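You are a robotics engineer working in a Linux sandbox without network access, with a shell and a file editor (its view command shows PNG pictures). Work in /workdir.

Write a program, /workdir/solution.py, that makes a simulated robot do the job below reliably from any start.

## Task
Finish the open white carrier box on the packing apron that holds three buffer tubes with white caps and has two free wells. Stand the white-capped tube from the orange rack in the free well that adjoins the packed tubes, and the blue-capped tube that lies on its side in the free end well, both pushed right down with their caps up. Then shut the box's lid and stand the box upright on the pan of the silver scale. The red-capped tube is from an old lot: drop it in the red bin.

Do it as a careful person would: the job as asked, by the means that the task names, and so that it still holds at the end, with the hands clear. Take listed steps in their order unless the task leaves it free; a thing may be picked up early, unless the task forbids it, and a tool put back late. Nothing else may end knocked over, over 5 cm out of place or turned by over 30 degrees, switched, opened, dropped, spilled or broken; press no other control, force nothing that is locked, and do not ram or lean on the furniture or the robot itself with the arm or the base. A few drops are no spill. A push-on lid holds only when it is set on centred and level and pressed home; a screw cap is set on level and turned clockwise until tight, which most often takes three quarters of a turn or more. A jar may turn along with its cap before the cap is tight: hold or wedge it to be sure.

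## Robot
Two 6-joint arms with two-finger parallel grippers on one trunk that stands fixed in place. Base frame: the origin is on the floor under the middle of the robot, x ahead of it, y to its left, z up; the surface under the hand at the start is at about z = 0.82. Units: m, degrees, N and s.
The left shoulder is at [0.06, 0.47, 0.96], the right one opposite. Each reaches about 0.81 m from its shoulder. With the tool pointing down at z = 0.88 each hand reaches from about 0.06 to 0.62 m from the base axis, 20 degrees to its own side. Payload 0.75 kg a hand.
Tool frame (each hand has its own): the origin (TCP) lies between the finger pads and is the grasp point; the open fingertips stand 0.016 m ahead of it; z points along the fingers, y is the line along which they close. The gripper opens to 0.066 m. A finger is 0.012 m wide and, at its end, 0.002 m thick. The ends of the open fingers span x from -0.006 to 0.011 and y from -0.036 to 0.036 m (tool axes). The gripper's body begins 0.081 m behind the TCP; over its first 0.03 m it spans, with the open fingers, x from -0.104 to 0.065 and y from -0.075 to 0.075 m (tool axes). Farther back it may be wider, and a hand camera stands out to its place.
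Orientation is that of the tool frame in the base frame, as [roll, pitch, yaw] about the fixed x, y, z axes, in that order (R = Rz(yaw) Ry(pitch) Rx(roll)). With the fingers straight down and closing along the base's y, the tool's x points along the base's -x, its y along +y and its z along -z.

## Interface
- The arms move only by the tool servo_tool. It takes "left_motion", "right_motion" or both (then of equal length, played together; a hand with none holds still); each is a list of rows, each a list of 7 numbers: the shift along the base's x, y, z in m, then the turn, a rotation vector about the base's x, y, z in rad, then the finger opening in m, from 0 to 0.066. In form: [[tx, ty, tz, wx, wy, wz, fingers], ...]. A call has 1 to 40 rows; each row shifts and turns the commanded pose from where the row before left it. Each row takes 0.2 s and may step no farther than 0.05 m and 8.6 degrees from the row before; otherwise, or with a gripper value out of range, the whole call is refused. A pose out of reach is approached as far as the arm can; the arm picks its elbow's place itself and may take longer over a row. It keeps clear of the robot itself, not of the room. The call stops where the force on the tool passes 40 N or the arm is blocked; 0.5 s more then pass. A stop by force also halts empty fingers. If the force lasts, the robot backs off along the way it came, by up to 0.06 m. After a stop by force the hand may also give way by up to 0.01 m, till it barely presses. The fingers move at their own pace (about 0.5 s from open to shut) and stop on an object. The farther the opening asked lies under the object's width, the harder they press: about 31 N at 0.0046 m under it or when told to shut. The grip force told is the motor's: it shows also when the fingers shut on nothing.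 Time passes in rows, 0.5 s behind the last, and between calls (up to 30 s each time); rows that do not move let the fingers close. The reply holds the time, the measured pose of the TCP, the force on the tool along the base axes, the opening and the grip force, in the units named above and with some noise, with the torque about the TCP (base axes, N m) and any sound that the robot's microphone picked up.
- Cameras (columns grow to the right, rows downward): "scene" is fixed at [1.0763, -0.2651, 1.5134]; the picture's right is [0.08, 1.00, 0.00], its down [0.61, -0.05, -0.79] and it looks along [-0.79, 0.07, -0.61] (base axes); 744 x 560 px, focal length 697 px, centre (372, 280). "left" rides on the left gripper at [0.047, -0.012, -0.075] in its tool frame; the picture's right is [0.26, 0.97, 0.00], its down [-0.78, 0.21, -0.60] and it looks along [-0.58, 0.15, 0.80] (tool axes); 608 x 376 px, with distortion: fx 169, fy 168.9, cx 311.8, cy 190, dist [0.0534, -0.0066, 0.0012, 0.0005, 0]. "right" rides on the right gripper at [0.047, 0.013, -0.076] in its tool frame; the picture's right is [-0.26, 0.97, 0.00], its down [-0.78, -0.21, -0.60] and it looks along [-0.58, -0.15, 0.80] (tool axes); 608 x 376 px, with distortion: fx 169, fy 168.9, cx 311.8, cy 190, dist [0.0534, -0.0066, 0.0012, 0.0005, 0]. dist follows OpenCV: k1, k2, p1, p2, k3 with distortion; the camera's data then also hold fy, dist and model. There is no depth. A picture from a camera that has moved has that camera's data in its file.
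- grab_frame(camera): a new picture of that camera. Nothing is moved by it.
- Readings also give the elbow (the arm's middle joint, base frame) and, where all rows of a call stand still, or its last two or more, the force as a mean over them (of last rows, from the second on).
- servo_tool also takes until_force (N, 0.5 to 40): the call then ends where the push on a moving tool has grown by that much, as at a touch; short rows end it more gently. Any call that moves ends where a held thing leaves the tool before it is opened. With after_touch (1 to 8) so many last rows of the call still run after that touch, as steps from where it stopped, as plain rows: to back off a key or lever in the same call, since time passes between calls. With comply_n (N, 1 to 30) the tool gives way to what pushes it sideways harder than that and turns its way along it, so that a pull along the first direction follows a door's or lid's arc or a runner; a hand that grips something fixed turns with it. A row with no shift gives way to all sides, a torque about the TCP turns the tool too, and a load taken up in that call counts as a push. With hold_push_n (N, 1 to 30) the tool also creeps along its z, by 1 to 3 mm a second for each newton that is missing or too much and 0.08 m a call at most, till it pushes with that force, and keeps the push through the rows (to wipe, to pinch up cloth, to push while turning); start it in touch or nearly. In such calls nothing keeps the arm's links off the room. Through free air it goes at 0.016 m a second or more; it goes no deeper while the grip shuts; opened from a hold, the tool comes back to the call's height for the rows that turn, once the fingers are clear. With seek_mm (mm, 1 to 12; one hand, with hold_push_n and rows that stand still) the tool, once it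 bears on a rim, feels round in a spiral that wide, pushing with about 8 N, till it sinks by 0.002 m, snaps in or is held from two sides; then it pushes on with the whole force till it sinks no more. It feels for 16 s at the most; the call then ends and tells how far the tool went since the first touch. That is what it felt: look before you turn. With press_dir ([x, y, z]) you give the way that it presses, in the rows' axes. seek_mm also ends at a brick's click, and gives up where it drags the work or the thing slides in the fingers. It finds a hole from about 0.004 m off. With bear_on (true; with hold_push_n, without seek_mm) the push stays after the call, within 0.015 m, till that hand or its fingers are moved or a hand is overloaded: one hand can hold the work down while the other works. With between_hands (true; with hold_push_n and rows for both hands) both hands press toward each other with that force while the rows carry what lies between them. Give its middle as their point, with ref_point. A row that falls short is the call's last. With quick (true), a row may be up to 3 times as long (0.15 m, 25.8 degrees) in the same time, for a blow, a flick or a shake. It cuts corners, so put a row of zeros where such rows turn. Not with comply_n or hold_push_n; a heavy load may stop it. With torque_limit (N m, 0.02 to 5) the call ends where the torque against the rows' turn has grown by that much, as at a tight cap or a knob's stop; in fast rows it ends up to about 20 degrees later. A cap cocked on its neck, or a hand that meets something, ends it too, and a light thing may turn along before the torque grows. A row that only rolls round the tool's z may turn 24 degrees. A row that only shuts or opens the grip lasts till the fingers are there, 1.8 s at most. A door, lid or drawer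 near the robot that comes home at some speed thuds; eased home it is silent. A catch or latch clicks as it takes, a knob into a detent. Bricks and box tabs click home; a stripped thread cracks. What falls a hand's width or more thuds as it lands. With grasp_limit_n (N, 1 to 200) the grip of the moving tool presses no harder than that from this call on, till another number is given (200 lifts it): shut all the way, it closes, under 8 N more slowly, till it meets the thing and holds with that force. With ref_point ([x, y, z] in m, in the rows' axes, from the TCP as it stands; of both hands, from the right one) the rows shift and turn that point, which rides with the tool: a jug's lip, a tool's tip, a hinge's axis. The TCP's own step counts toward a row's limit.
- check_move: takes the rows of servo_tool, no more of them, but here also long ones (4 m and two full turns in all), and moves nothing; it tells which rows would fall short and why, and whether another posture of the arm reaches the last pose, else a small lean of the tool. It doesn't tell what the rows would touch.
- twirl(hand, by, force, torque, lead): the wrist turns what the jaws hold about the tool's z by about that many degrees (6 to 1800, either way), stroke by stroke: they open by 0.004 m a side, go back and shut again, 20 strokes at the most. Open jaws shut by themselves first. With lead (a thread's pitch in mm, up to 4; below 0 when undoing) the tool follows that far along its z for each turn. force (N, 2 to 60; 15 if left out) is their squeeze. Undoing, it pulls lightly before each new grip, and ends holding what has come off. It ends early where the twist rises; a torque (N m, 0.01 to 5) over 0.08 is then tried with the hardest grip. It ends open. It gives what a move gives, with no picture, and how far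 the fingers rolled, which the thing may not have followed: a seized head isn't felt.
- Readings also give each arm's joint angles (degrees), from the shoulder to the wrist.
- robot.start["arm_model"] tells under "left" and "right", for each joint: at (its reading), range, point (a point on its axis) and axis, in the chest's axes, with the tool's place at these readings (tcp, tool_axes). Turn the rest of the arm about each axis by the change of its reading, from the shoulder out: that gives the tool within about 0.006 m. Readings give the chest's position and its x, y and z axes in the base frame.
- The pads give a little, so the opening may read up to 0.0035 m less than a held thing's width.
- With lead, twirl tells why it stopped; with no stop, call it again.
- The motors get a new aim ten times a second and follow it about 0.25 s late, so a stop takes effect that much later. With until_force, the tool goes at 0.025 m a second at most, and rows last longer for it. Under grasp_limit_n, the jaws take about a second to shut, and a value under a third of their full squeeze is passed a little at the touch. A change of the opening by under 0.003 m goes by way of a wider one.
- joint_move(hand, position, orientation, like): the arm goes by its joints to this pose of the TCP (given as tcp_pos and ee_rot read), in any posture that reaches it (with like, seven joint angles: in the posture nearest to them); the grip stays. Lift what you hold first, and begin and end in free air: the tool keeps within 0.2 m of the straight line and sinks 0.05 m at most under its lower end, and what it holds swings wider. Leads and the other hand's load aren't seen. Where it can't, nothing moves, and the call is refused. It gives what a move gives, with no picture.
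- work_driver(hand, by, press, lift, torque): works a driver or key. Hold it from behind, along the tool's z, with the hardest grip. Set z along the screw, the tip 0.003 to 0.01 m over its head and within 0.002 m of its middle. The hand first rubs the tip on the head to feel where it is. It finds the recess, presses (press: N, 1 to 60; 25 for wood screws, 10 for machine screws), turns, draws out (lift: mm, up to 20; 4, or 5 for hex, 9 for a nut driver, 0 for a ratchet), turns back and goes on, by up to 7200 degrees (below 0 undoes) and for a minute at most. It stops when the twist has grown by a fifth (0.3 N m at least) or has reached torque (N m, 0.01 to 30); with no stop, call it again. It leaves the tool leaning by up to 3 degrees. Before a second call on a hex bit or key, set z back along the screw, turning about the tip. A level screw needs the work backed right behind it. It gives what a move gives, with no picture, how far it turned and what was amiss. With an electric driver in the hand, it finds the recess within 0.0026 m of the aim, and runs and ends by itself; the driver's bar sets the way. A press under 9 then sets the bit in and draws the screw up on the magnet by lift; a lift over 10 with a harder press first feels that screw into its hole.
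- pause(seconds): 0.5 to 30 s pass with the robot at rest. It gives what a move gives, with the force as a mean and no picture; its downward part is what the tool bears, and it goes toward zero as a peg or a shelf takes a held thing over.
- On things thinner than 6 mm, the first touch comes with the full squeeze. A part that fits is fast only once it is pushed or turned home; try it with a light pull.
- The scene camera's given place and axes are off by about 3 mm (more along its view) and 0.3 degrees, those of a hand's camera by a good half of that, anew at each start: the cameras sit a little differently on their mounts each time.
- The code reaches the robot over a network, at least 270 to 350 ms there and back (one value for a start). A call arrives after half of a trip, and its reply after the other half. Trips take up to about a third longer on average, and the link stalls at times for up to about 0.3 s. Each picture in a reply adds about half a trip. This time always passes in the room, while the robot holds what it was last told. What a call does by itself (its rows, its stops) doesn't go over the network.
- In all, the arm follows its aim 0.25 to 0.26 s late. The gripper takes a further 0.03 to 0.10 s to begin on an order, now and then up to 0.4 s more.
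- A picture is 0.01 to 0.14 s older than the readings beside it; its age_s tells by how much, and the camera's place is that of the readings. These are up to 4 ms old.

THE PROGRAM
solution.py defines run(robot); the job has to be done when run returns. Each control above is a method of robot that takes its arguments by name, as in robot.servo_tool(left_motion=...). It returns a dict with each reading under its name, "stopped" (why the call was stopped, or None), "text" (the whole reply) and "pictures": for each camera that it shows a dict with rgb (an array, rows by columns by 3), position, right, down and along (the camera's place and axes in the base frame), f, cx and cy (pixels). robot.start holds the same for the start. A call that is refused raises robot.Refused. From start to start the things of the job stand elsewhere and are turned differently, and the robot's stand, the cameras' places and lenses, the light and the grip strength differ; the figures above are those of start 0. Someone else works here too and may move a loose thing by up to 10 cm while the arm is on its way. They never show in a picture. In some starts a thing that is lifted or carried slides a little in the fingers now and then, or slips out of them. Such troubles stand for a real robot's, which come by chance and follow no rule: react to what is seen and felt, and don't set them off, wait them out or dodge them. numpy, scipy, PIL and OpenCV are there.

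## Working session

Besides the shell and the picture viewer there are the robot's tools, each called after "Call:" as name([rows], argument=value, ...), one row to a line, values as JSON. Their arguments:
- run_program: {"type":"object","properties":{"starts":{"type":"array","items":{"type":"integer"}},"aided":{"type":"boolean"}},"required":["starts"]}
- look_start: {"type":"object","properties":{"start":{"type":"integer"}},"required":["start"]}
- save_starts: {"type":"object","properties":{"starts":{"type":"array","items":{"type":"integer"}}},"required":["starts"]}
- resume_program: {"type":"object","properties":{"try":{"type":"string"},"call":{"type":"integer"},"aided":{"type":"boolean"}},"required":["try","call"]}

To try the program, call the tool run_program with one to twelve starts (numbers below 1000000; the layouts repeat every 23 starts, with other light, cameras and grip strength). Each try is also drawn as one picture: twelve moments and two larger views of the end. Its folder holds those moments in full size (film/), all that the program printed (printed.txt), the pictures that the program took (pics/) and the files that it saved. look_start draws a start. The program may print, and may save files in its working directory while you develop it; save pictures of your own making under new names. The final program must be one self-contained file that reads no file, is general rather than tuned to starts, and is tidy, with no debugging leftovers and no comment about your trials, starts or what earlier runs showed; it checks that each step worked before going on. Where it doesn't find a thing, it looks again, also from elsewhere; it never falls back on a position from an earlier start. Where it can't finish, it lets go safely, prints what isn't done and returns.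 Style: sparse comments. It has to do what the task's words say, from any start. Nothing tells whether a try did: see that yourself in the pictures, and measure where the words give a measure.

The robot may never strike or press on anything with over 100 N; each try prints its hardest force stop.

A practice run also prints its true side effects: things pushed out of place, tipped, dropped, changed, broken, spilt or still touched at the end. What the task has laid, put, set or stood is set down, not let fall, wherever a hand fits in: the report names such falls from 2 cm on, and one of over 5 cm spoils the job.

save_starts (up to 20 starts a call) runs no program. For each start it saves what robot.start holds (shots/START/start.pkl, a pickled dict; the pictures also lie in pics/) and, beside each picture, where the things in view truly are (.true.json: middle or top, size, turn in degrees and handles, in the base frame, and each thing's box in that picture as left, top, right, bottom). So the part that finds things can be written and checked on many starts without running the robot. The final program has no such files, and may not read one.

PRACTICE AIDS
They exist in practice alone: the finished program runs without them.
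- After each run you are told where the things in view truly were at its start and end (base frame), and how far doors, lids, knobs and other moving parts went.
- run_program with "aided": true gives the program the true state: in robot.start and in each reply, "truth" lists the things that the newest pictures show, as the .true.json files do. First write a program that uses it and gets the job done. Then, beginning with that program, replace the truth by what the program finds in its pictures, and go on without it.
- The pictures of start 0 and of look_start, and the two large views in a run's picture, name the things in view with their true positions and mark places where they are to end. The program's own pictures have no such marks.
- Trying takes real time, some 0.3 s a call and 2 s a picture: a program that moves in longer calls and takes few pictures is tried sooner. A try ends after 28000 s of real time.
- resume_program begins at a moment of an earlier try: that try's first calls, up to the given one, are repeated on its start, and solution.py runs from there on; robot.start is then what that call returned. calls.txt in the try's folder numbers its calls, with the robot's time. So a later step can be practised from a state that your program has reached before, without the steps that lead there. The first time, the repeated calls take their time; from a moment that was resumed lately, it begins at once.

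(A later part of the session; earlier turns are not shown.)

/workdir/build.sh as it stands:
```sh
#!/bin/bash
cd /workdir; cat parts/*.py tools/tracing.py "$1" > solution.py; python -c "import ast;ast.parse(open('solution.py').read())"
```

```bash
cd /workdir && ls && wc -l parts/* tools/* && cat build.sh && cat parts/a_geom.py parts/b_view.py
```

```text
build.sh
exp1.py
exp2.py
exp3.py
parts
pics
runs
shots
solution.py
start0
t.py
t2.py
t3.py
tools
v
     94 parts/a_geom.py
     72 parts/b_view.py
    214 parts/b_zfit.py
    165 parts/b_zshapes.py
    231 parts/c_arm.py
     96 parts/d_world.py
    155 parts/e_rig.py
    189 parts/g_job.py
      0 tools/__pycache__
     11 tools/dead.py
     14 tools/dead2.py
     11 tools/dead3.py
     54 tools/dev.py
     48 tools/env.py
     21 tools/err0.py
     28 tools/fitplay.py
     11 tools/mont.py
     22 tools/rec.py
     21 tools/tab.py
      9 tools/tr.py
     55 tools/tracing.py
   1521 totalwc: tools/__pycache__: Is a directory
```

```bash
cd /workdir && cat parts/b_zfit.py parts/b_zshapes.py
```

```text
# ---------------------------------------------------------------- fitting shapes to edges
# An edge sample is a row: point, tangent, direction of its brighter side (or 0), channel, weight.

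def edge_rows(points, tangents, bright=None, channel=GREY, weight=1.0):
    rows = np.zeros((len(points), 11))
    rows[:, :3], rows[:, 3:6], rows[:, 9:] = points, unit(tangents), (channel, weight)
    if bright is not None:
        rows[:, 6:9] = bright
    return rows


def segment(a, b, *look, step=2.5 * MM, **more):
    a, b = np.asarray(a, float), np.asarray(b, float)
    n = max(2, round(norm(b - a) / step))
    return edge_rows(a + np.outer((np.arange(n) + 0.5) / n, b - a), b - a, *look, **more)


def ring(centre, radius, outward=0, n=16, **look):
    """A level circle; outward is 1 if it is brighter outside, -1 if inside."""
    a = np.arange(n) * 2 * np.pi / n
    spokes = np.c_[np.cos(a), np.sin(a), 0 * a]
    return edge_rows(centre + radius * spokes, np.cross(Z, spokes), outward * spokes, **look)


def clear_of_plates(rows, eye, plates):
    """The samples that no plate (corner, side, side) hides from the eye."""
    sight, keep = eye - rows[:, :3], np.ones(len(rows), bool)
    for corner, u, v in plates:
        n = np.cross(u, v)
        s = (corner - rows[:, :3]) @ n / (sight @ n + 1e-18)
        hit = rows[:, :3] + s[:, None] * sight - corner
        a, b = hit @ u / (u @ u), hit @ v / (v @ v)
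        keep &= ~((s * np.linalg.norm(sight, axis=1) > 1.5 * MM) & (s < 1) & (a > 0) & (a < 1) & (b > 0) & (b < 1))
    return rows[keep]


def projected(view, pose, rows):
    """Pixels, picture normals and polarities of the samples."""
    points = rows[:, :3]
    at, along, toward = view.project(pose @ np.array([points, points + 0.2 * MM * rows[:, 3:6], points + 0.2 * MM * rows[:, 6:9]]))
    normal = unit((along - at)[:, ::-1] * (-1, 1))
    return at, normal, np.sign(((toward - at) * normal).sum(1))


def in_picture(view, pose, rows):
    """The samples that are in sight, and their projection."""
    at, normal, polarity = projected(view, pose, rows)
    ahead = (view.pose.inv @ (pose @ rows[:, :3]))[:, 2] > 0.015
    keep = view.sees(at, 3) & ahead
    return rows[keep], at[keep], normal[keep], polarity[keep]


def pixel_jacobian(view, pose, points):
    base = view.project(pose @ points)
    return np.stack([(view.project(pose.nudged(1e-5 * e) @ points) - base) / 1e-5 for e in np.eye(6)], -1)


def find_edges(view, rows, at, normal, polarity, reach):
    """Offset along the normal of the likeliest edge near each sample, and its strength (0 to 1)."""
    steps = np.arange(-reach - 1.5, reach + 1.6, 0.5)
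    profile = np.zeros((len(rows), len(steps)), np.float32)
    tangent = normal[:, ::-1] * (1, -1)
    for channel in np.unique(rows[:, 9]).astype(int):
        m = rows[:, 9] == channel
        line = at[m, None] + steps[:, None] * normal[m, None]
        profile[m] = sum(sample(view.channels[channel], line + s * tangent[m, None], cv2.INTER_CUBIC) for s in (-1, 0, 1)) / 3
    slope = profile[:, 2:] - profile[:, :-2]
    slope = np.where(polarity[:, None] == 0, np.abs(slope), slope * polarity[:, None])
    left, mid, right, steps = slope[:, :-2], slope[:, 1:-1], slope[:, 2:], steps[2:-2]
    strength = np.maximum(mid, 0) / (np.abs(mid) + 0.03)
    merit = np.where((mid >= left) & (mid >= right), np.sqrt(np.maximum(mid, 0)), 0) * np.exp(-(steps / reach) ** 2)
    i, best = np.arange(len(rows)), merit.argmax(1)
    l, m, r = left[i, best], mid[i, best], right[i, best]
    offset = steps[best] + 0.25 * np.clip((l - r) / np.minimum(l - 2 * m + r, -1e-6), -1, 1)
    return offset, np.where(merit[i, best] > 0, strength[i, best], 0)


class Fit:
    def __init__(self, pose, cov, score, seen, cost):
        self.pose, self.cov, self.score, self.seen, self.cost = pose, cov, score, seen, cost
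        self.merit = score - 0.006 * cost


def fit(shape, views, prior, cov, begin=None, reaches=(4, 3, 2, 1.5, 1.5)):
    """Moves a shape from its prior pose onto the edges in the views."""
    pose, known = begin or prior, np.linalg.inv(cov)
    for reach in reaches:
        J, offsets, weights, wanted = [np.zeros((0, 6))], [[]], [[]], 1e-9
        for view in views:
            rows, at, normal, polarity = in_picture(view, pose, shape(pose.inv @ view.pose.p))
            if len(rows):
                offset, strength = find_edges(view, rows, at, normal, polarity, reach)
                J.append(np.einsum("ni,nij->nj", normal, pixel_jacobian(view, pose, rows[:, :3])))
                offsets.append(offset)
                weights.append(strength * rows[:, 10])
                wanted += rows[:, 10].sum()
        J, offsets, weights = np.vstack(J), np.concatenate(offsets), np.concatenate(weights)
        d, pull = np.zeros(6), prior.minus(pose)
        for width in np.linspace(reach, 0.3 * reach, 4):
            w = weights / (1 + ((offsets - J @ d) / width) ** 2) ** 2
            info = J.T @ (w[:, None] * J) + known
            d = np.linalg.solve(info, J.T @ (w * offsets) + known @ pull)
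        pose = pose.nudged(d)
    score = (weights * np.exp(-((offsets - J @ d) / 0.9) ** 2)).sum() / max(wanted, 12)
    away = pose.minus(prior)
    return Fit(pose, np.linalg.inv(info), score, wanted, away @ known @ away)


def agreement(view, rows, pixels, normal, polarity, blur):
    """How well the picture's slopes suit the samples, for many trial placings at once."""
    u = np.clip(pixels[..., 0] + 0.5, 0, view.width - 1).astype(int)
    v = np.clip(pixels[..., 1] + 0.5, 0, view.height - 1).astype(int)
    slope = view.slopes(blur)[rows[:, 9].astype(int), v, u]
    across = slope[..., 0] * normal[:, 0] + slope[..., 1] * normal[:, 1]
    across = np.where(polarity == 0, np.abs(across), np.maximum(across * polarity, 0))
    return across ** 2 @ rows[:, 10]


def search(shape, views, prior, cov, tries=16000, keep=6):
    """Like fit, but first tries poses from all over the prior."""
    random, root, known = np.random.default_rng(0), np.linalg.cholesky(cov), np.linalg.inv(cov)
    sights = [(view, *in_picture(view, prior, shape(prior.inv @ view.pose.p))) for view in views]
    sights = [(view, *[a[::1 + len(a) // 130] for a in rest]) for view, *rest in sights if len(rest[0])]
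    if not sights:
        return Fit(prior, cov, 0.0, 0.0, 0.0)
    J = np.concatenate([pixel_jacobian(view, prior, rows[:, :3]) for view, rows, *_ in sights]).reshape(-1, 6)
    motion = J.T @ J / len(J)

    def rate(nudges, blur):
        turns, total = Rotation.from_rotvec(nudges[:, 3:]).as_matrix(), 0
        for view, rows, _, normal, polarity in sights:
            pixels = view.project(prior @ (rows[:, :3] @ turns.transpose(0, 2, 1) + nudges[:, None, :3]))
            total += agreement(view, rows, pixels, normal, polarity, blur)
        return total / sum(s[1][:, 10].sum() for s in sights) - 0.002 * (nudges @ known * nudges).sum(1)

    def peaks(nudges, scores, n, apart):
        found = []
        while len(found) < n and scores.max() > -9:
            found.append(nudges[scores.argmax()])
            d = nudges - found[-1]
            scores = np.where((d @ motion * d).sum(1) < apart ** 2, -9, scores)
        return np.array(found)

    nudges = random.standard_normal((tries, 6)) @ root.T * 1.15
    nudges = peaks(nudges, np.concatenate([rate(part, 2.0) for part in np.array_split(nudges, 8)]), 5 * keep, 3)
    for size in (1.2, 0.6):
        near = np.linalg.cholesky(np.linalg.inv(motion / size ** 2 + 4 * known))
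        trials = nudges[:, None] + np.vstack([np.zeros(6), random.standard_normal((60, 6)) @ near.T])
        scores = rate(trials.reshape(-1, 6), 1.2).reshape(len(nudges), -1)
        nudges = trials[np.arange(len(nudges)), scores.argmax(1)]
    fits = [fit(shape, views, prior, cov, prior.nudged(d), (3, 2, 1.5)) for d in peaks(nudges, scores.max(1), keep, 2)]
    best = max(fits, key=lambda f: f.merit)
    return fit(shape, views, prior, cov, best.pose, (2.5, 2, 1.5, 1.5))


def clutter(view, shape, pose):
    """How busy the picture is right around a shape, from 0 to 1."""
    inside = np.zeros_like(view.free)
    at = projected(view, pose, shape(pose.inv @ view.pose.p))[0]
    cv2.fillConvexPoly(inside, cv2.convexHull(np.round(at).astype(np.int32)), 1)
    apart = cv2.distanceTransform(1 - inside, cv2.DIST_L2, 3)
    around = view.slopes(1.6)[GREY][(apart > 4) & (apart < 14) & (view.free > 0)]
    return float((around ** 2).sum() / max(len(around), 1))


def hunt(view, shape, rest, spot, pixels, keep=8):
    """Fits of a shape that rests like `rest` at any heading, with a spot of it at one of the pixels; best first."""
    level, trials = (rest @ spot)[2], []
    tiles = (pixels // (view.f[0] / 8)) @ (1000, 1)
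    for tile in np.unique(tiles):
        choices = pixels[tiles == tile]
        centre, yaw = choices.mean(0), 0.0
        middle, places = view.onto(centre, level), view.onto(choices, level)
        while yaw < 360:
            R = about(Z, yaw) @ rest.R
            pose = Pose(middle - R @ spot, R)
            rows = shape(pose.inv @ view.pose.p)
            rows = rows[::1 + len(rows) // 70]
            at, normal, polarity = projected(view, pose, rows)
            scores = agreement(view, rows, at + (choices - centre)[:, None], normal, polarity, 1.6) / rows[:, 10].sum()
            trials.append((scores.max(), Pose(places[scores.argmax()] - R @ spot, R)))
            yaw += np.clip(500 / np.ptp(at, axis=0).max(), 5, 15)
    picked = []
    for _, pose in sorted(trials, key=lambda trial: -trial[0]):
        if len(picked) < 4 * keep and all(norm(pose.p - p.p) > 0.01 or norm(rotvec(pose.R @ p.R.T)) > 0.6 for p in picked):
            picked.append(pose)
    cov = level_spread(rest, [0.003, 0.003, 0.002], [1, 1, 5])

    def ranked(fits):
        for found in fits:
            found.merit -= 0.4 * clutter(view, shape, found.pose)
        return sorted(fits, key=lambda found: -found.merit)

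    fits = ranked([fit(shape, [view], pose, cov, reaches=(3, 2, 1.5)) for pose in picked])
    return ranked([search(shape, [view], found.pose, cov, 1200, 2) for found in fits[:keep]])


def level_spread(pose, shift, degrees):
    """A covariance given along the base's axes, in the axes of a pose."""
    axes = np.kron(np.eye(2), pose.R)
    return axes.T @ spread(shift, degrees) @ axes


def spread(shift, degrees):
    """Covariance of a pose in its own axes."""
    return np.diag(np.r_[np.ones(3) * shift, np.radians(np.ones(3) * degrees)] ** 2 + 1e-12)


def carrier(source, target):
    """Takes a small motion of a frame to that of another frame that is rigid with it."""
    d = target.inv @ source
    return np.block([[d.R, np.cross(d.p, d.R.T).T], [np.zeros((3, 3)), d.R]])


# ---------------------------------------------------------------- the things
# The carrier's frame: origin under its middle, x toward the hinge, y toward the packed end.

BENCH = 0.82
BOX_X, BOX_Y, BOX_TOP, CARD = 11 * MM, 40 * MM, 51 * MM, 0.6 * MM
PITCH, WELL_FLOOR, WELL_MOUTH = 15 * MM, 2 * MM, 32.5 * MM
LID, FLAP = 22 * MM, 11 * MM
TUBE, CAP, CAP_R, BODY_R = 47 * MM, 9 * MM, 6.5 * MM, 5.25 * MM
STRIPE = (28.7 * MM, 1.8 * MM, 32.8 * MM)


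def lid_axes(lid):
    a = np.radians(lid)
    return np.array([-np.cos(a), 0, np.sin(a)]), np.array([-np.sin(a), 0, -np.cos(a)])


def box_plates(lid):
    a, b, h = BOX_X - CARD / 2, BOX_Y - CARD / 2, BOX_TOP
    out, inward = lid_axes(lid)
    hinge = np.array([BOX_X, -b, h])
    return [(np.array([-a, -b, 0]), 2 * b * Y, h * Z), (np.array([a, -b, 0]), 2 * b * Y, h * Z),
            (np.array([-a, -b, 0]), 2 * a * X, h * Z), (np.array([-a, b, 0]), 2 * a * X, h * Z),
            (hinge, 2 * b * Y, LID * out), (hinge + LID * out, 2 * b * Y, FLAP * inward)]


def box_shape(tubes=3, lid=120.0):
    a, b, h, c = BOX_X, BOX_Y, BOX_TOP, CARD
    level, thick, reach = STRIPE
    top = WELL_FLOOR + TUBE
    rim = [segment((c - a, c - b, h), (c - a, b - c, h), -X)]
    rim += [segment((c - a, s * (b - c), h), (a - c, s * (b - c), h), s * Y, step=1.5 * MM) for s in (-1, 1)]
    caps = [ring((0, (2 - i) * PITCH, top), 6.2 * MM, -1, 14) for i in range(min(tubes, 4))]
    stripe = [segment((-a, -reach, level + s * thick / 2), (-a, reach, level + s * thick / 2), -s * Z, BLUE, 0.7)
              for s in (-1, 1)]

    def shape(eye):
        front, back, ends = eye[0] < -a, eye[0] > a, [eye[1] < -b, eye[1] > b]
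        parts = (rim + caps if lid > 45 else []) + (stripe if eye[0] < -a - 0.25 * norm(eye - level * Z) else [])
        for sx, side in ((-1, front), (1, back)):
            if side:
                parts.append(segment((sx * a, -b, 0), (sx * a, b, 0), weight=0.6))
            for sy, end in zip((-1, 1), ends):
                if side or end:
                    parts.append(segment((sx * a, sy * b, 0), (sx * a, sy * b, h), weight=0.7))
        for sy, end in zip((-1, 1), ends):
            if end:
                parts.append(segment((-a, sy * b, 0), (a, sy * b, 0), weight=0.6))
        out, _ = lid_axes(lid)
        corners = [np.array([a, s * b, h]) for s in (-1, 1)]
        parts += [segment(p, p + LID * out, weight=0.4) for p in corners]
        parts.append(segment(corners[0] + LID * out, corners[1] + LID * out, weight=0.4))
        if lid <= 45 or back:
            parts.append(segment(*corners, weight=0.4))
        return clear_of_plates(np.vstack(parts), eye, box_plates(lid))

    return shape


# A tube's frame: origin in the middle of its cap, z away from its tip.
TIP = (CAP / 2 - TUBE) * Z


def tube_shape(channel=None):
    look = {} if channel is None else {"channel": channel}

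    def shape(eye):
        across = unit(eye * (1, 1, 0))
        side, parts = np.cross(Z, across), []
        for radius, low, high, cap in ((BODY_R, TIP, -CAP / 2 * Z, False), (CAP_R, -CAP / 2 * Z, CAP / 2 * Z, True)):
            near = min(radius / norm(eye[:2]), 0.9)
            for s in (-1, 1):
                out = radius * (near * across + s * np.sqrt(1 - near ** 2) * side)
                parts.append(segment(out + low, out + high, -out if cap and look else None,
                                     step=(1.2 if cap else 2) * MM, **(look if cap else {})))
        for radius, level, up, cap in ((BODY_R, TIP[2], -1, False), (CAP_R, -CAP / 2, -1, True), (CAP_R, CAP / 2, 1, True)):
            rows = ring(level * Z, radius, n=24, **(look if cap else {}))
            rows[:, 6:9] = -up * Z * bool(cap and look)
            far = (eye[2] - level) * up > 0 and (up > 0 or not cap)
            parts.append(rows[rows[:, :3] @ across / radius * (-1 if far else 1) > 0.3])
        return np.vstack(parts)

    return shape


RACK_X, RACK_Y, RACK_TOP = 68 * MM, 29 * MM, 22 * MM
RACK_HOLES = np.array([(26 * MM * i, 13 * MM * j, RACK_TOP) for i in range(-2, 3) for j in (-1, 1)])


def rack_shape(eye):
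    parts = [ring(hole, 6.3 * MM, 1, 8, weight=0.7) for hole in RACK_HOLES]
    for out, along in ((RACK_X * X, RACK_Y * Y), (RACK_Y * Y, RACK_X * X)):
        for out in (out, -out):
            level = 0 * Z if (eye - out) @ out > 0 else RACK_TOP * Z
            parts.append(segment(out - along + level, out + along + level, -out - (eye - level) * (level[2] == 0),
                                 ORANGE, step=5 * MM))
    return np.vstack(parts)


# The scale's frame: x away from its display.
SCALE_X, SCALE_Y, SCALE_TOP, PAN = 77 * MM, 69.5 * MM, 18 * MM, np.array([18, 0, 18]) * MM


def scale_shape(eye):
    r, up = 19 * MM, SCALE_TOP * Z
    parts = [ring(up + np.array([-58, -45, 2]) * MM, 9 * MM, 1, 12)]
    for s in (-1, 1):
        parts += [segment(up + (r - SCALE_X, s * SCALE_Y, 0), up + (SCALE_X - r, s * SCALE_Y, 0), step=6 * MM),
                  segment(up + (s * SCALE_X, r - SCALE_Y, 0), up + (s * SCALE_X, SCALE_Y - r, 0), step=6 * MM),
                  segment(up + (-0.058 + s * 0.012, -0.03, 0), up + (-0.058 + s * 0.012, 0.03, 0), step=6 * MM),
                  segment(up + (-0.07, s * 0.03, 0), up + (-0.046, s * 0.03, 0), step=6 * MM)]
        for t in (-1, 1):
            arc = ring(up + (s * (SCALE_X - r), t * (SCALE_Y - r), 0), r, n=20)
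            parts.append(arc[(s * arc[:, 4] > 0.1) & (-t * arc[:, 3] > 0.1)])
    return np.vstack(parts)


# The bin's frame: y away from its low end.
BIN = np.array([(i * x, j * y, z) for x, y, z in ((46, 65, 0), (48.5, 67.5, 68)) for i in (-1, 1) for j in (-1, 1)]) * MM


def bin_shape(eye):
    middle = BIN.mean(0)
    sight = (BIN - eye) @ aligning(Z, middle - eye)
    outline = BIN[cv2.convexHull((sight[:, :2] / sight[:, 2:]).astype(np.float32), returnPoints=False)[:, 0]]
    return np.vstack([segment(a, b, 2 * middle - a - b, RED, step=7 * MM) for a, b in zip(outline, np.roll(outline, 1, 0))
                      if min(a[2], b[2]) == 0 or max(a[1], b[1]) > 0])


# A finger's inner face in the tool's x and z, and its thickness there.
FINGER = np.array([[-2, 16, 2], [8.5, 16, 2], [19, -20, 12], [30, -52, 19], [26, -60, 19], [-16, -60, 19],
                   [-17, -52, 19], [-10, -20, 12]]) * MM


def finger_corners(width, side):
    x, z, thick = FINGER.T
    return np.vstack([np.c_[x, side * (width / 2 + t), z] for t in (0 * thick, thick)])


def finger_shape(width):
    parts = []
    for s in (-1, 1):
        low, high, low_back, high_back = np.array(
            [(-1.3, 0, 16), (8.3, 0, 16), (-11.1, 2.4 * s, -14), (14.4, 13.6 * s, -14)]) * MM + s * width / 2 * Y
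        parts += [segment(low, high, Z - s * Y, step=1.4 * MM), segment(low, low_back, -X - s * Y, step=3.2 * MM),
                  segment(high, high_back, X, step=3.2 * MM)]
    return lambda eye: np.vstack(parts)


def hide(view, points, margin=3):
    hull = cv2.convexHull(np.round(view.project(points)).astype(np.int32))
    cv2.fillConvexPoly(view.free, hull, 0)
    cv2.polylines(view.free, [hull], True, 0, 2 * margin + 1)


def block_points(low, high, step=0.02):
    axes = [np.linspace(a, b, int((b - a) / step) + 2) for a, b in zip(low, high)]
    return np.stack(np.meshgrid(*axes), -1).reshape(-1, 3)


HAND_PARTS = [block_points(np.array(low) * MM, np.array(high) * MM) for low, high in (
    ((-22, -75, -125), (30, 75, -81)), ((35, -24, -100), (65, 24, -75)),
    ((-104, -23, -125), (-25, 23, -81)), ((-35, -35, -235), (35, 35, -130)))]
HAND_BODY = np.vstack(HAND_PARTS)
```

```bash
cd /workdir && cat parts/c_arm.py parts/d_world.py
```

```text
# ---------------------------------------------------------------- arms

JOINTS = [0, 1, 3, 4, 5, 6]
OPEN = 0.066


class Chain:
    """Forward and inverse kinematics of one arm."""

    def __init__(self, start, side):
        model, chest = start["arm_model"][side], np.array(start["chest position"])
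        self.at = np.radians(model["at"])[JOINTS]
        self.low, self.high = np.radians(model["range"])[JOINTS].T
        self.points = np.array(model["point"])[JOINTS] + chest
        self.axes = unit(np.array(model["axis"])[JOINTS])
        self.tool = Pose(model["tcp"] + chest, Rotation.from_matrix(np.array(model["tool_axes"]).T).as_matrix())
        self.shoulder, self.wrist = self.points[1], self.tool.inv @ self.points[4]
        self.stretch = norm(self.points[2] - self.shoulder) + norm(self.points[4] - self.points[2])

    def links(self, q):
        R, t, axes, points = np.eye(3), np.zeros(3), [], []
        for axis, point, change in zip(self.axes, self.points, q - self.at):
            axes.append(R @ axis)
            points.append(R @ point + t)
            step = turn(axis * change)
            R, t = R @ step, t + R @ (point - step @ point)
        return Pose(t, R) @ self.tool, np.array(axes), np.array(points)

    def jacobian(self, q):
        now, axes, points = self.links(q)
        return np.vstack([np.cross(axes, now.p - points).T, axes.T])

    def forward(self, q):
        return self.links(q)[0]

    def inverse(self, goal, q, steps=40):
        """Joint angles near q for a pose, or None."""
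        for _ in range(steps):
            now, axes, points = self.links(q)
            miss = np.r_[goal.p - now.p, 0.3 * rotvec(goal.R @ now.R.T)]
            if norm(miss) < 2e-6:
                return q
            J = np.vstack([np.cross(axes, now.p - points).T, 0.3 * axes.T])
            d = np.linalg.solve(J.T @ J + (1e-7 + 0.02 * miss @ miss) * np.eye(6), J.T @ miss)
            q = q + d * min(1.0, 0.5 / np.abs(d).max())
        return q if norm(miss) < 2e-4 else None

    def solve(self, goal):
        """Joint angles for a pose with the elbow up and the wrist unflipped, or None."""
        wrist = goal @ self.wrist - self.shoulder
        if not 0.2 < norm(wrist) < self.stretch:
            return None
        q = np.radians([0, 25, 70, 0, 60, 0])
        q[0] = self.at[0] + np.radians(wrap(heading(wrist) - heading(self.points[4] - self.shoulder)))
        twist = self.forward(q).R.T @ goal.R
        q[5] = np.arctan2(twist[1, 0] - twist[0, 1], twist[0, 0] + twist[1, 1])
        q = self.inverse(goal, q)
        if q is None:
            return None
        if np.sin(q[4]) < 0:
            q = q * (1, 1, 1, 1, -1, 1) + (0, 0, 0, np.pi, 0, np.pi)
        q = np.radians(wrap(np.degrees(q)))
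        return q if self.strain(q) < np.inf else None

    def strain(self, q):
        """How near the joints are to their ends, to full stretch and to a straight wrist."""
        spare = np.degrees(np.r_[q - self.low, self.high - q, 2.4 - abs(q[3]), q[4], q[2]])
        least, plenty = np.r_[[4] * 13, 10, 32], np.r_[[20] * 13, 28, 68]
        cost = np.r_[[1] * 14, 5] @ np.maximum((plenty - spare) / (plenty - least), 0) ** 2
        return cost if (spare > least).all() else np.inf


class Play:
    """Learns by how much each joint's command must lead it: friction, sag and a drifting rest.

    The last six states are the error in the commanded pose that the program keeps track of."""

    def __init__(self):
        self.state = np.radians(np.r_[0.2, 1.05, 0.45, 0.22, 0.22, 0.25, 0, 2.4, 0.8, 2, 1.5, 0, np.zeros(12)])
        self.cov = np.diag(np.radians(np.r_[0.08, 0.25, 0.15, 0.1, 0.1, 0.12, 0, 0.8, 0.8, 1.5, 1.5, 0, [0.1] * 6, [0] * 6]) ** 2)
        self.doubt_command(0.01, 1.5)

    def doubt_command(self, shift, degrees):
        self.cov[18:, :] = self.cov[:, 18:] = 0
        self.cov[18:, 18:] = spread(shift, degrees)

    def lead(self, J, way):
        return self.state[:6] * way + self.state[6:12] * J[2] + self.state[12:18]

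    def learn(self, J, R, lag, way, travel):
        self.cov[12:18, 12:18] += np.diag(np.radians(0.02 + 0.004 * np.degrees(travel) * np.ones(6)) ** 2)
        inverse = J.T @ np.linalg.inv(J @ J.T + 1e-5 * np.eye(6))
        H = np.hstack([np.diag(way), np.diag(J[2]), np.eye(6), inverse[:, :3], inverse[:, 3:] @ R])
        noise = np.diag(np.where(way == 0, self.state[:6], 0) ** 2 + np.radians(0.05) ** 2)
        noise = noise + inverse @ spread(0.5 * MM, 0.14) @ inverse.T
        gain = self.cov @ H.T @ np.linalg.inv(H @ self.cov @ H.T + noise)
        self.state += gain @ (lag - self.lead(J, way))
        self.cov -= gain @ H @ self.cov
        self.state[:6] = np.maximum(self.state[:6], np.radians(0.03))
        error, self.state[18:] = self.state[18:].copy(), 0
        return error


class Arm:
    """Goals are true poses of the tool; joint angles are always those that the motors read."""

    def __init__(self, rig, side):
        self.rig, self.world, self.side, self.camera = rig, rig.world, side, side + " camera"
        self.chain, self.play, self.opening = Chain(rig.state, side), Play(), OPEN
        self.q = np.radians(self.value("joint angles"))[JOINTS]
        self.world.add_arm(self)
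        self.sense()
        self.mount = self.chain.forward(self.q).inv @ View(rig.state["pictures"][side]).pose
        self.world.put(self.camera, self.mount, spread([0.0012, 0.0012, 0.0018], 0.2), side)
        self.command = self.chain.forward(self.q)
        self.learn(self.q, np.zeros(6), 0.0)

    def value(self, name):
        return np.array(self.rig.state[f"{self.side}_{name}"])

    @property
    def tool(self):
        return self.world.pose(self.side)

    @property
    def width(self):
        return float(self.value("grip_width"))

    def sense(self):
        """Takes the joint angles from the last reply, refined by the finer reading of the tool's place."""
        coarse = np.radians(self.value("joint angles"))[JOINTS]
        J, miss = self.chain.jacobian(coarse)[:3], self.value("tcp_pos") - self.chain.forward(coarse).p
        q = coarse + J.T @ np.linalg.solve(J @ J.T + 1e-3 * np.eye(3), miss)
        self.world.loosen(self.side, q - self.q)
        self.q = q

    def tool_at(self, q):
        return self.chain.forward(q + self.world.offsets(self.side, q)) @ self.world.value[self.side]

    def joints(self, goal, near=None):
        goal = goal @ self.world.value[self.side].inv
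        q = self.chain.solve(goal) if near is None else self.chain.inverse(goal, near + self.world.offsets(self.side, near))
        return None if q is None else q - self.world.offsets(self.side, q - self.world.offsets(self.side, q))

    def send(self, poses, opening=None, **options):
        if opening is not None:
            self.opening = float(np.clip(opening, 0.0, OPEN))
        rows = []
        for pose in poses:
            d, w = pose.p - self.command.p, rotvec(pose.R @ self.command.R.T)
            n = int(max(norm(d) / 0.049, np.degrees(norm(w)) / 8.4)) + 1
            rows += [[*map(float, np.r_[d, w] / n), self.opening]] * n
            self.command = pose
        for i in range(0, len(rows), 40):
            self.rig.state = self.rig.robot.servo_tool(**{f"{self.side}_motion": rows[i:i + 40]}, **options)
            for arm in self.rig.arms.values():
                arm.sense()
            if self.rig.state["stopped"]:
                self.command = self.chain.forward(self.q)
                self.play.doubt_command(0.4 * MM, 0.1)
                return False
        return True

    def learn(self, aim, way, travel):
        error = self.play.learn(self.chain.jacobian(self.q), self.command.R, aim - self.q, way, travel)
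        self.command = Pose(self.command.p - error[:3], self.command.R @ turn(-error[3:]))

    def follow(self, path, opening=None, free=True, **options):
        """Runs through joint angles, each command leading by the joint's play; at the end it lets the joints rest."""
        start = before = self.q
        aims, way = [], np.zeros(6)
        for q in path:
            J = self.chain.jacobian(q)
            moving = np.abs(q - before) > np.radians(0.025)
            way = np.where(moving, np.sign(q - before), way)
            if not aims:
                aims.append(before + self.play.lead(J, 0.7 * way))
            aims.append(q + self.play.lead(J, way))
            before = np.where(moving, q, before)
        aim = aims[-1]
        aims += [aim] * 2 + [q + self.play.lead(J, 0.15 * way)] * free
        done = self.send([self.chain.forward(q) for q in aims], opening, **options)
        if done and free:
            went = self.q - start
            sure = (np.abs(went) > np.radians(0.12)) & ((np.sign(went) == way) | (np.abs(went) > 0.05))
            self.learn(np.where(sure, aim, aims[-1]), np.where(sure, way, 0), np.abs(went).max())
        return done

    def line(self, goal, step=0.02, begin=None):
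        """Joint angles along the straight way to a pose, or None."""
        q = self.q if begin is None else begin
        begin, path = self.tool_at(q), []
        d = goal.minus(begin)
        n = int(max(norm(d[:3]) / step, np.degrees(norm(d[3:])) / 6)) + 1
        for i in range(1, n + 1):
            q = self.joints(begin.toward(goal, i / n), q)
            if q is None or (q < self.chain.low).any() or (q > self.chain.high).any():
                return None
            path.append(q)
        return path

    def sweep(self, begin, goal):
        """Joint angles along the straight way in joint space."""
        poses = [self.chain.forward(begin + (goal - begin) * s) for s in np.linspace(0, 1, 9)]
        steps = np.array([b.minus(a) for a, b in zip(poses, poses[1:])])
        n = int(8 * max(np.linalg.norm(steps[:, :3], axis=1).max() / 0.03,
                        np.degrees(np.linalg.norm(steps[:, 3:], axis=1).max()) / 7.5,
                        np.degrees(np.abs(goal - begin).max()) / 80)) + 1
        return [begin + (goal - begin) * i / n for i in range(1, n + 1)]

    def move(self, goal, step=0.02, **options):
        path = self.line(goal, step)
        if path is None:
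            raise Failed(f"the {self.side} arm does not reach")
        return self.follow(path, **options)

    def settle(self, goal, within, tries=4, point=(0, 0, 0)):
        """Moves until a point of the tool is where the goal has it, within so much along each base axis."""
        for _ in range(tries):
            miss = self.tool @ point - goal @ point
            MISS(self, miss)
            if (np.abs(miss) < within).all():
                return True
            self.move(goal, 0.008)
        return bool((np.abs(self.tool @ point - goal @ point) < within).all())

    def grip(self, opening, **options):
        self.send([self.command] * 3, opening, **options)
        return self.width


# ---------------------------------------------------------------- where everything is

SLACK = np.radians([0.08, 0.12, 0.12, 0.4, 0.35, 0.3])


class World:
    """A Kalman filter over a tree of frames: the things, the cameras and the errors in the arms' readings."""

    def __init__(self):
        self.value, self.parent, self.arms, self.cov = {}, {}, {}, np.zeros((0, 0))

    def slot(self, name):
        first = 6 * list(self.value).index(name)
        return slice(first, first + 6)

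    def put(self, name, value, cov, parent=None):
        if name not in self.value:
            self.cov = np.pad(self.cov, (0, 6))
        self.value[name], self.parent[name] = value, parent
        own = self.slot(name)
        self.cov[own, :] = self.cov[:, own] = 0
        self.cov[own, own] = cov

    def add_arm(self, arm):
        self.arms[arm.side] = arm
        for part, size in (("zero", np.radians([1.2, 1, 1, 3, 2.5, 3])), ("slack", SLACK),
                           ("sag", np.radians([0.01, 1.5, 1.5, 4, 4, 0.01]))):
            self.put((arm.side, part), np.zeros(6), np.diag(size ** 2))
        self.put(arm.side, Pose(), spread(0.001, 0.2))

    def loosen(self, side, turned):
        own, kept = self.slot((side, "slack")), np.exp(-np.abs(turned) / 0.25)
        self.value[side, "slack"] *= kept
        self.cov[own, :] *= kept[:, None]
        self.cov[:, own] *= kept
        self.cov[own, own] += np.diag((1 - kept ** 2) * SLACK ** 2)

    def blur(self, name, cov):
        self.cov[self.slot(name), self.slot(name)] += cov

    def offsets(self, side, q):
        lever = self.arms[side].chain.jacobian(q)[2]
        return self.value[side, "zero"] + self.value[side, "slack"] + self.value[side, "sag"] * lever

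    def place(self, name):
        """A frame's pose, and how it depends on the states."""
        H = np.zeros((6, len(self.cov)))
        if name is None:
            return Pose(), H
        if name in self.arms:
            chain, q = self.arms[name].chain, self.arms[name].q
            base, J = chain.forward(q + self.offsets(name, q)), chain.jacobian(q)
            motion = np.vstack([base.R.T @ J[:3], base.R.T @ J[3:]])
            for part, lever in (("zero", 1), ("slack", 1), ("sag", J[2])):
                H[:, self.slot((name, part))] = motion * lever
        else:
            base, H = self.place(self.parent[name])
        pose = base @ self.value[name]
        H = carrier(base, pose) @ H
        H[:, self.slot(name)] += np.eye(6)
        return pose, H

    def pose(self, name):
        return self.place(name)[0]

    def between(self, name, other):
        """A frame's pose in another one, and how it depends on the states."""
        (pose, H), (base, G) = self.place(name), self.place(other)
        return base.inv @ pose, H - carrier(base, pose) @ G

    def doubt(self, name, other=None):
        H = self.between(name, other)[1]
        return H @ self.cov @ H.T

    def attach(self, name, parent, cov):
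        """Lets a frame ride on another one from now on."""
        (pose, H), own = self.between(name, parent), self.slot(name)
        change = np.eye(len(self.cov))
        change[own] = H
        self.value[name], self.parent[name], self.cov = pose, parent, change @ self.cov @ change.T
        self.blur(name, cov)

    def revise(self, H, before, shift, after):
        """Takes in that H times the states, known with covariance `before`, is off by `shift`."""
        gain = self.cov @ H.T @ np.linalg.inv(before)
        self.cov = self.cov - gain @ (before - after) @ gain.T
        self.cov = (self.cov + self.cov.T) / 2
        for name, d in zip(list(self.value), (gain @ shift).reshape(-1, 6)):
            value = self.value[name]
            self.value[name] = value.nudged(d) if isinstance(value, Pose) else value + d

    def tell(self, H, shift, error):
        before = H @ self.cov @ H.T + np.diag(np.square(error))
        self.revise(H, before, np.asarray(shift), 0 * before)
```

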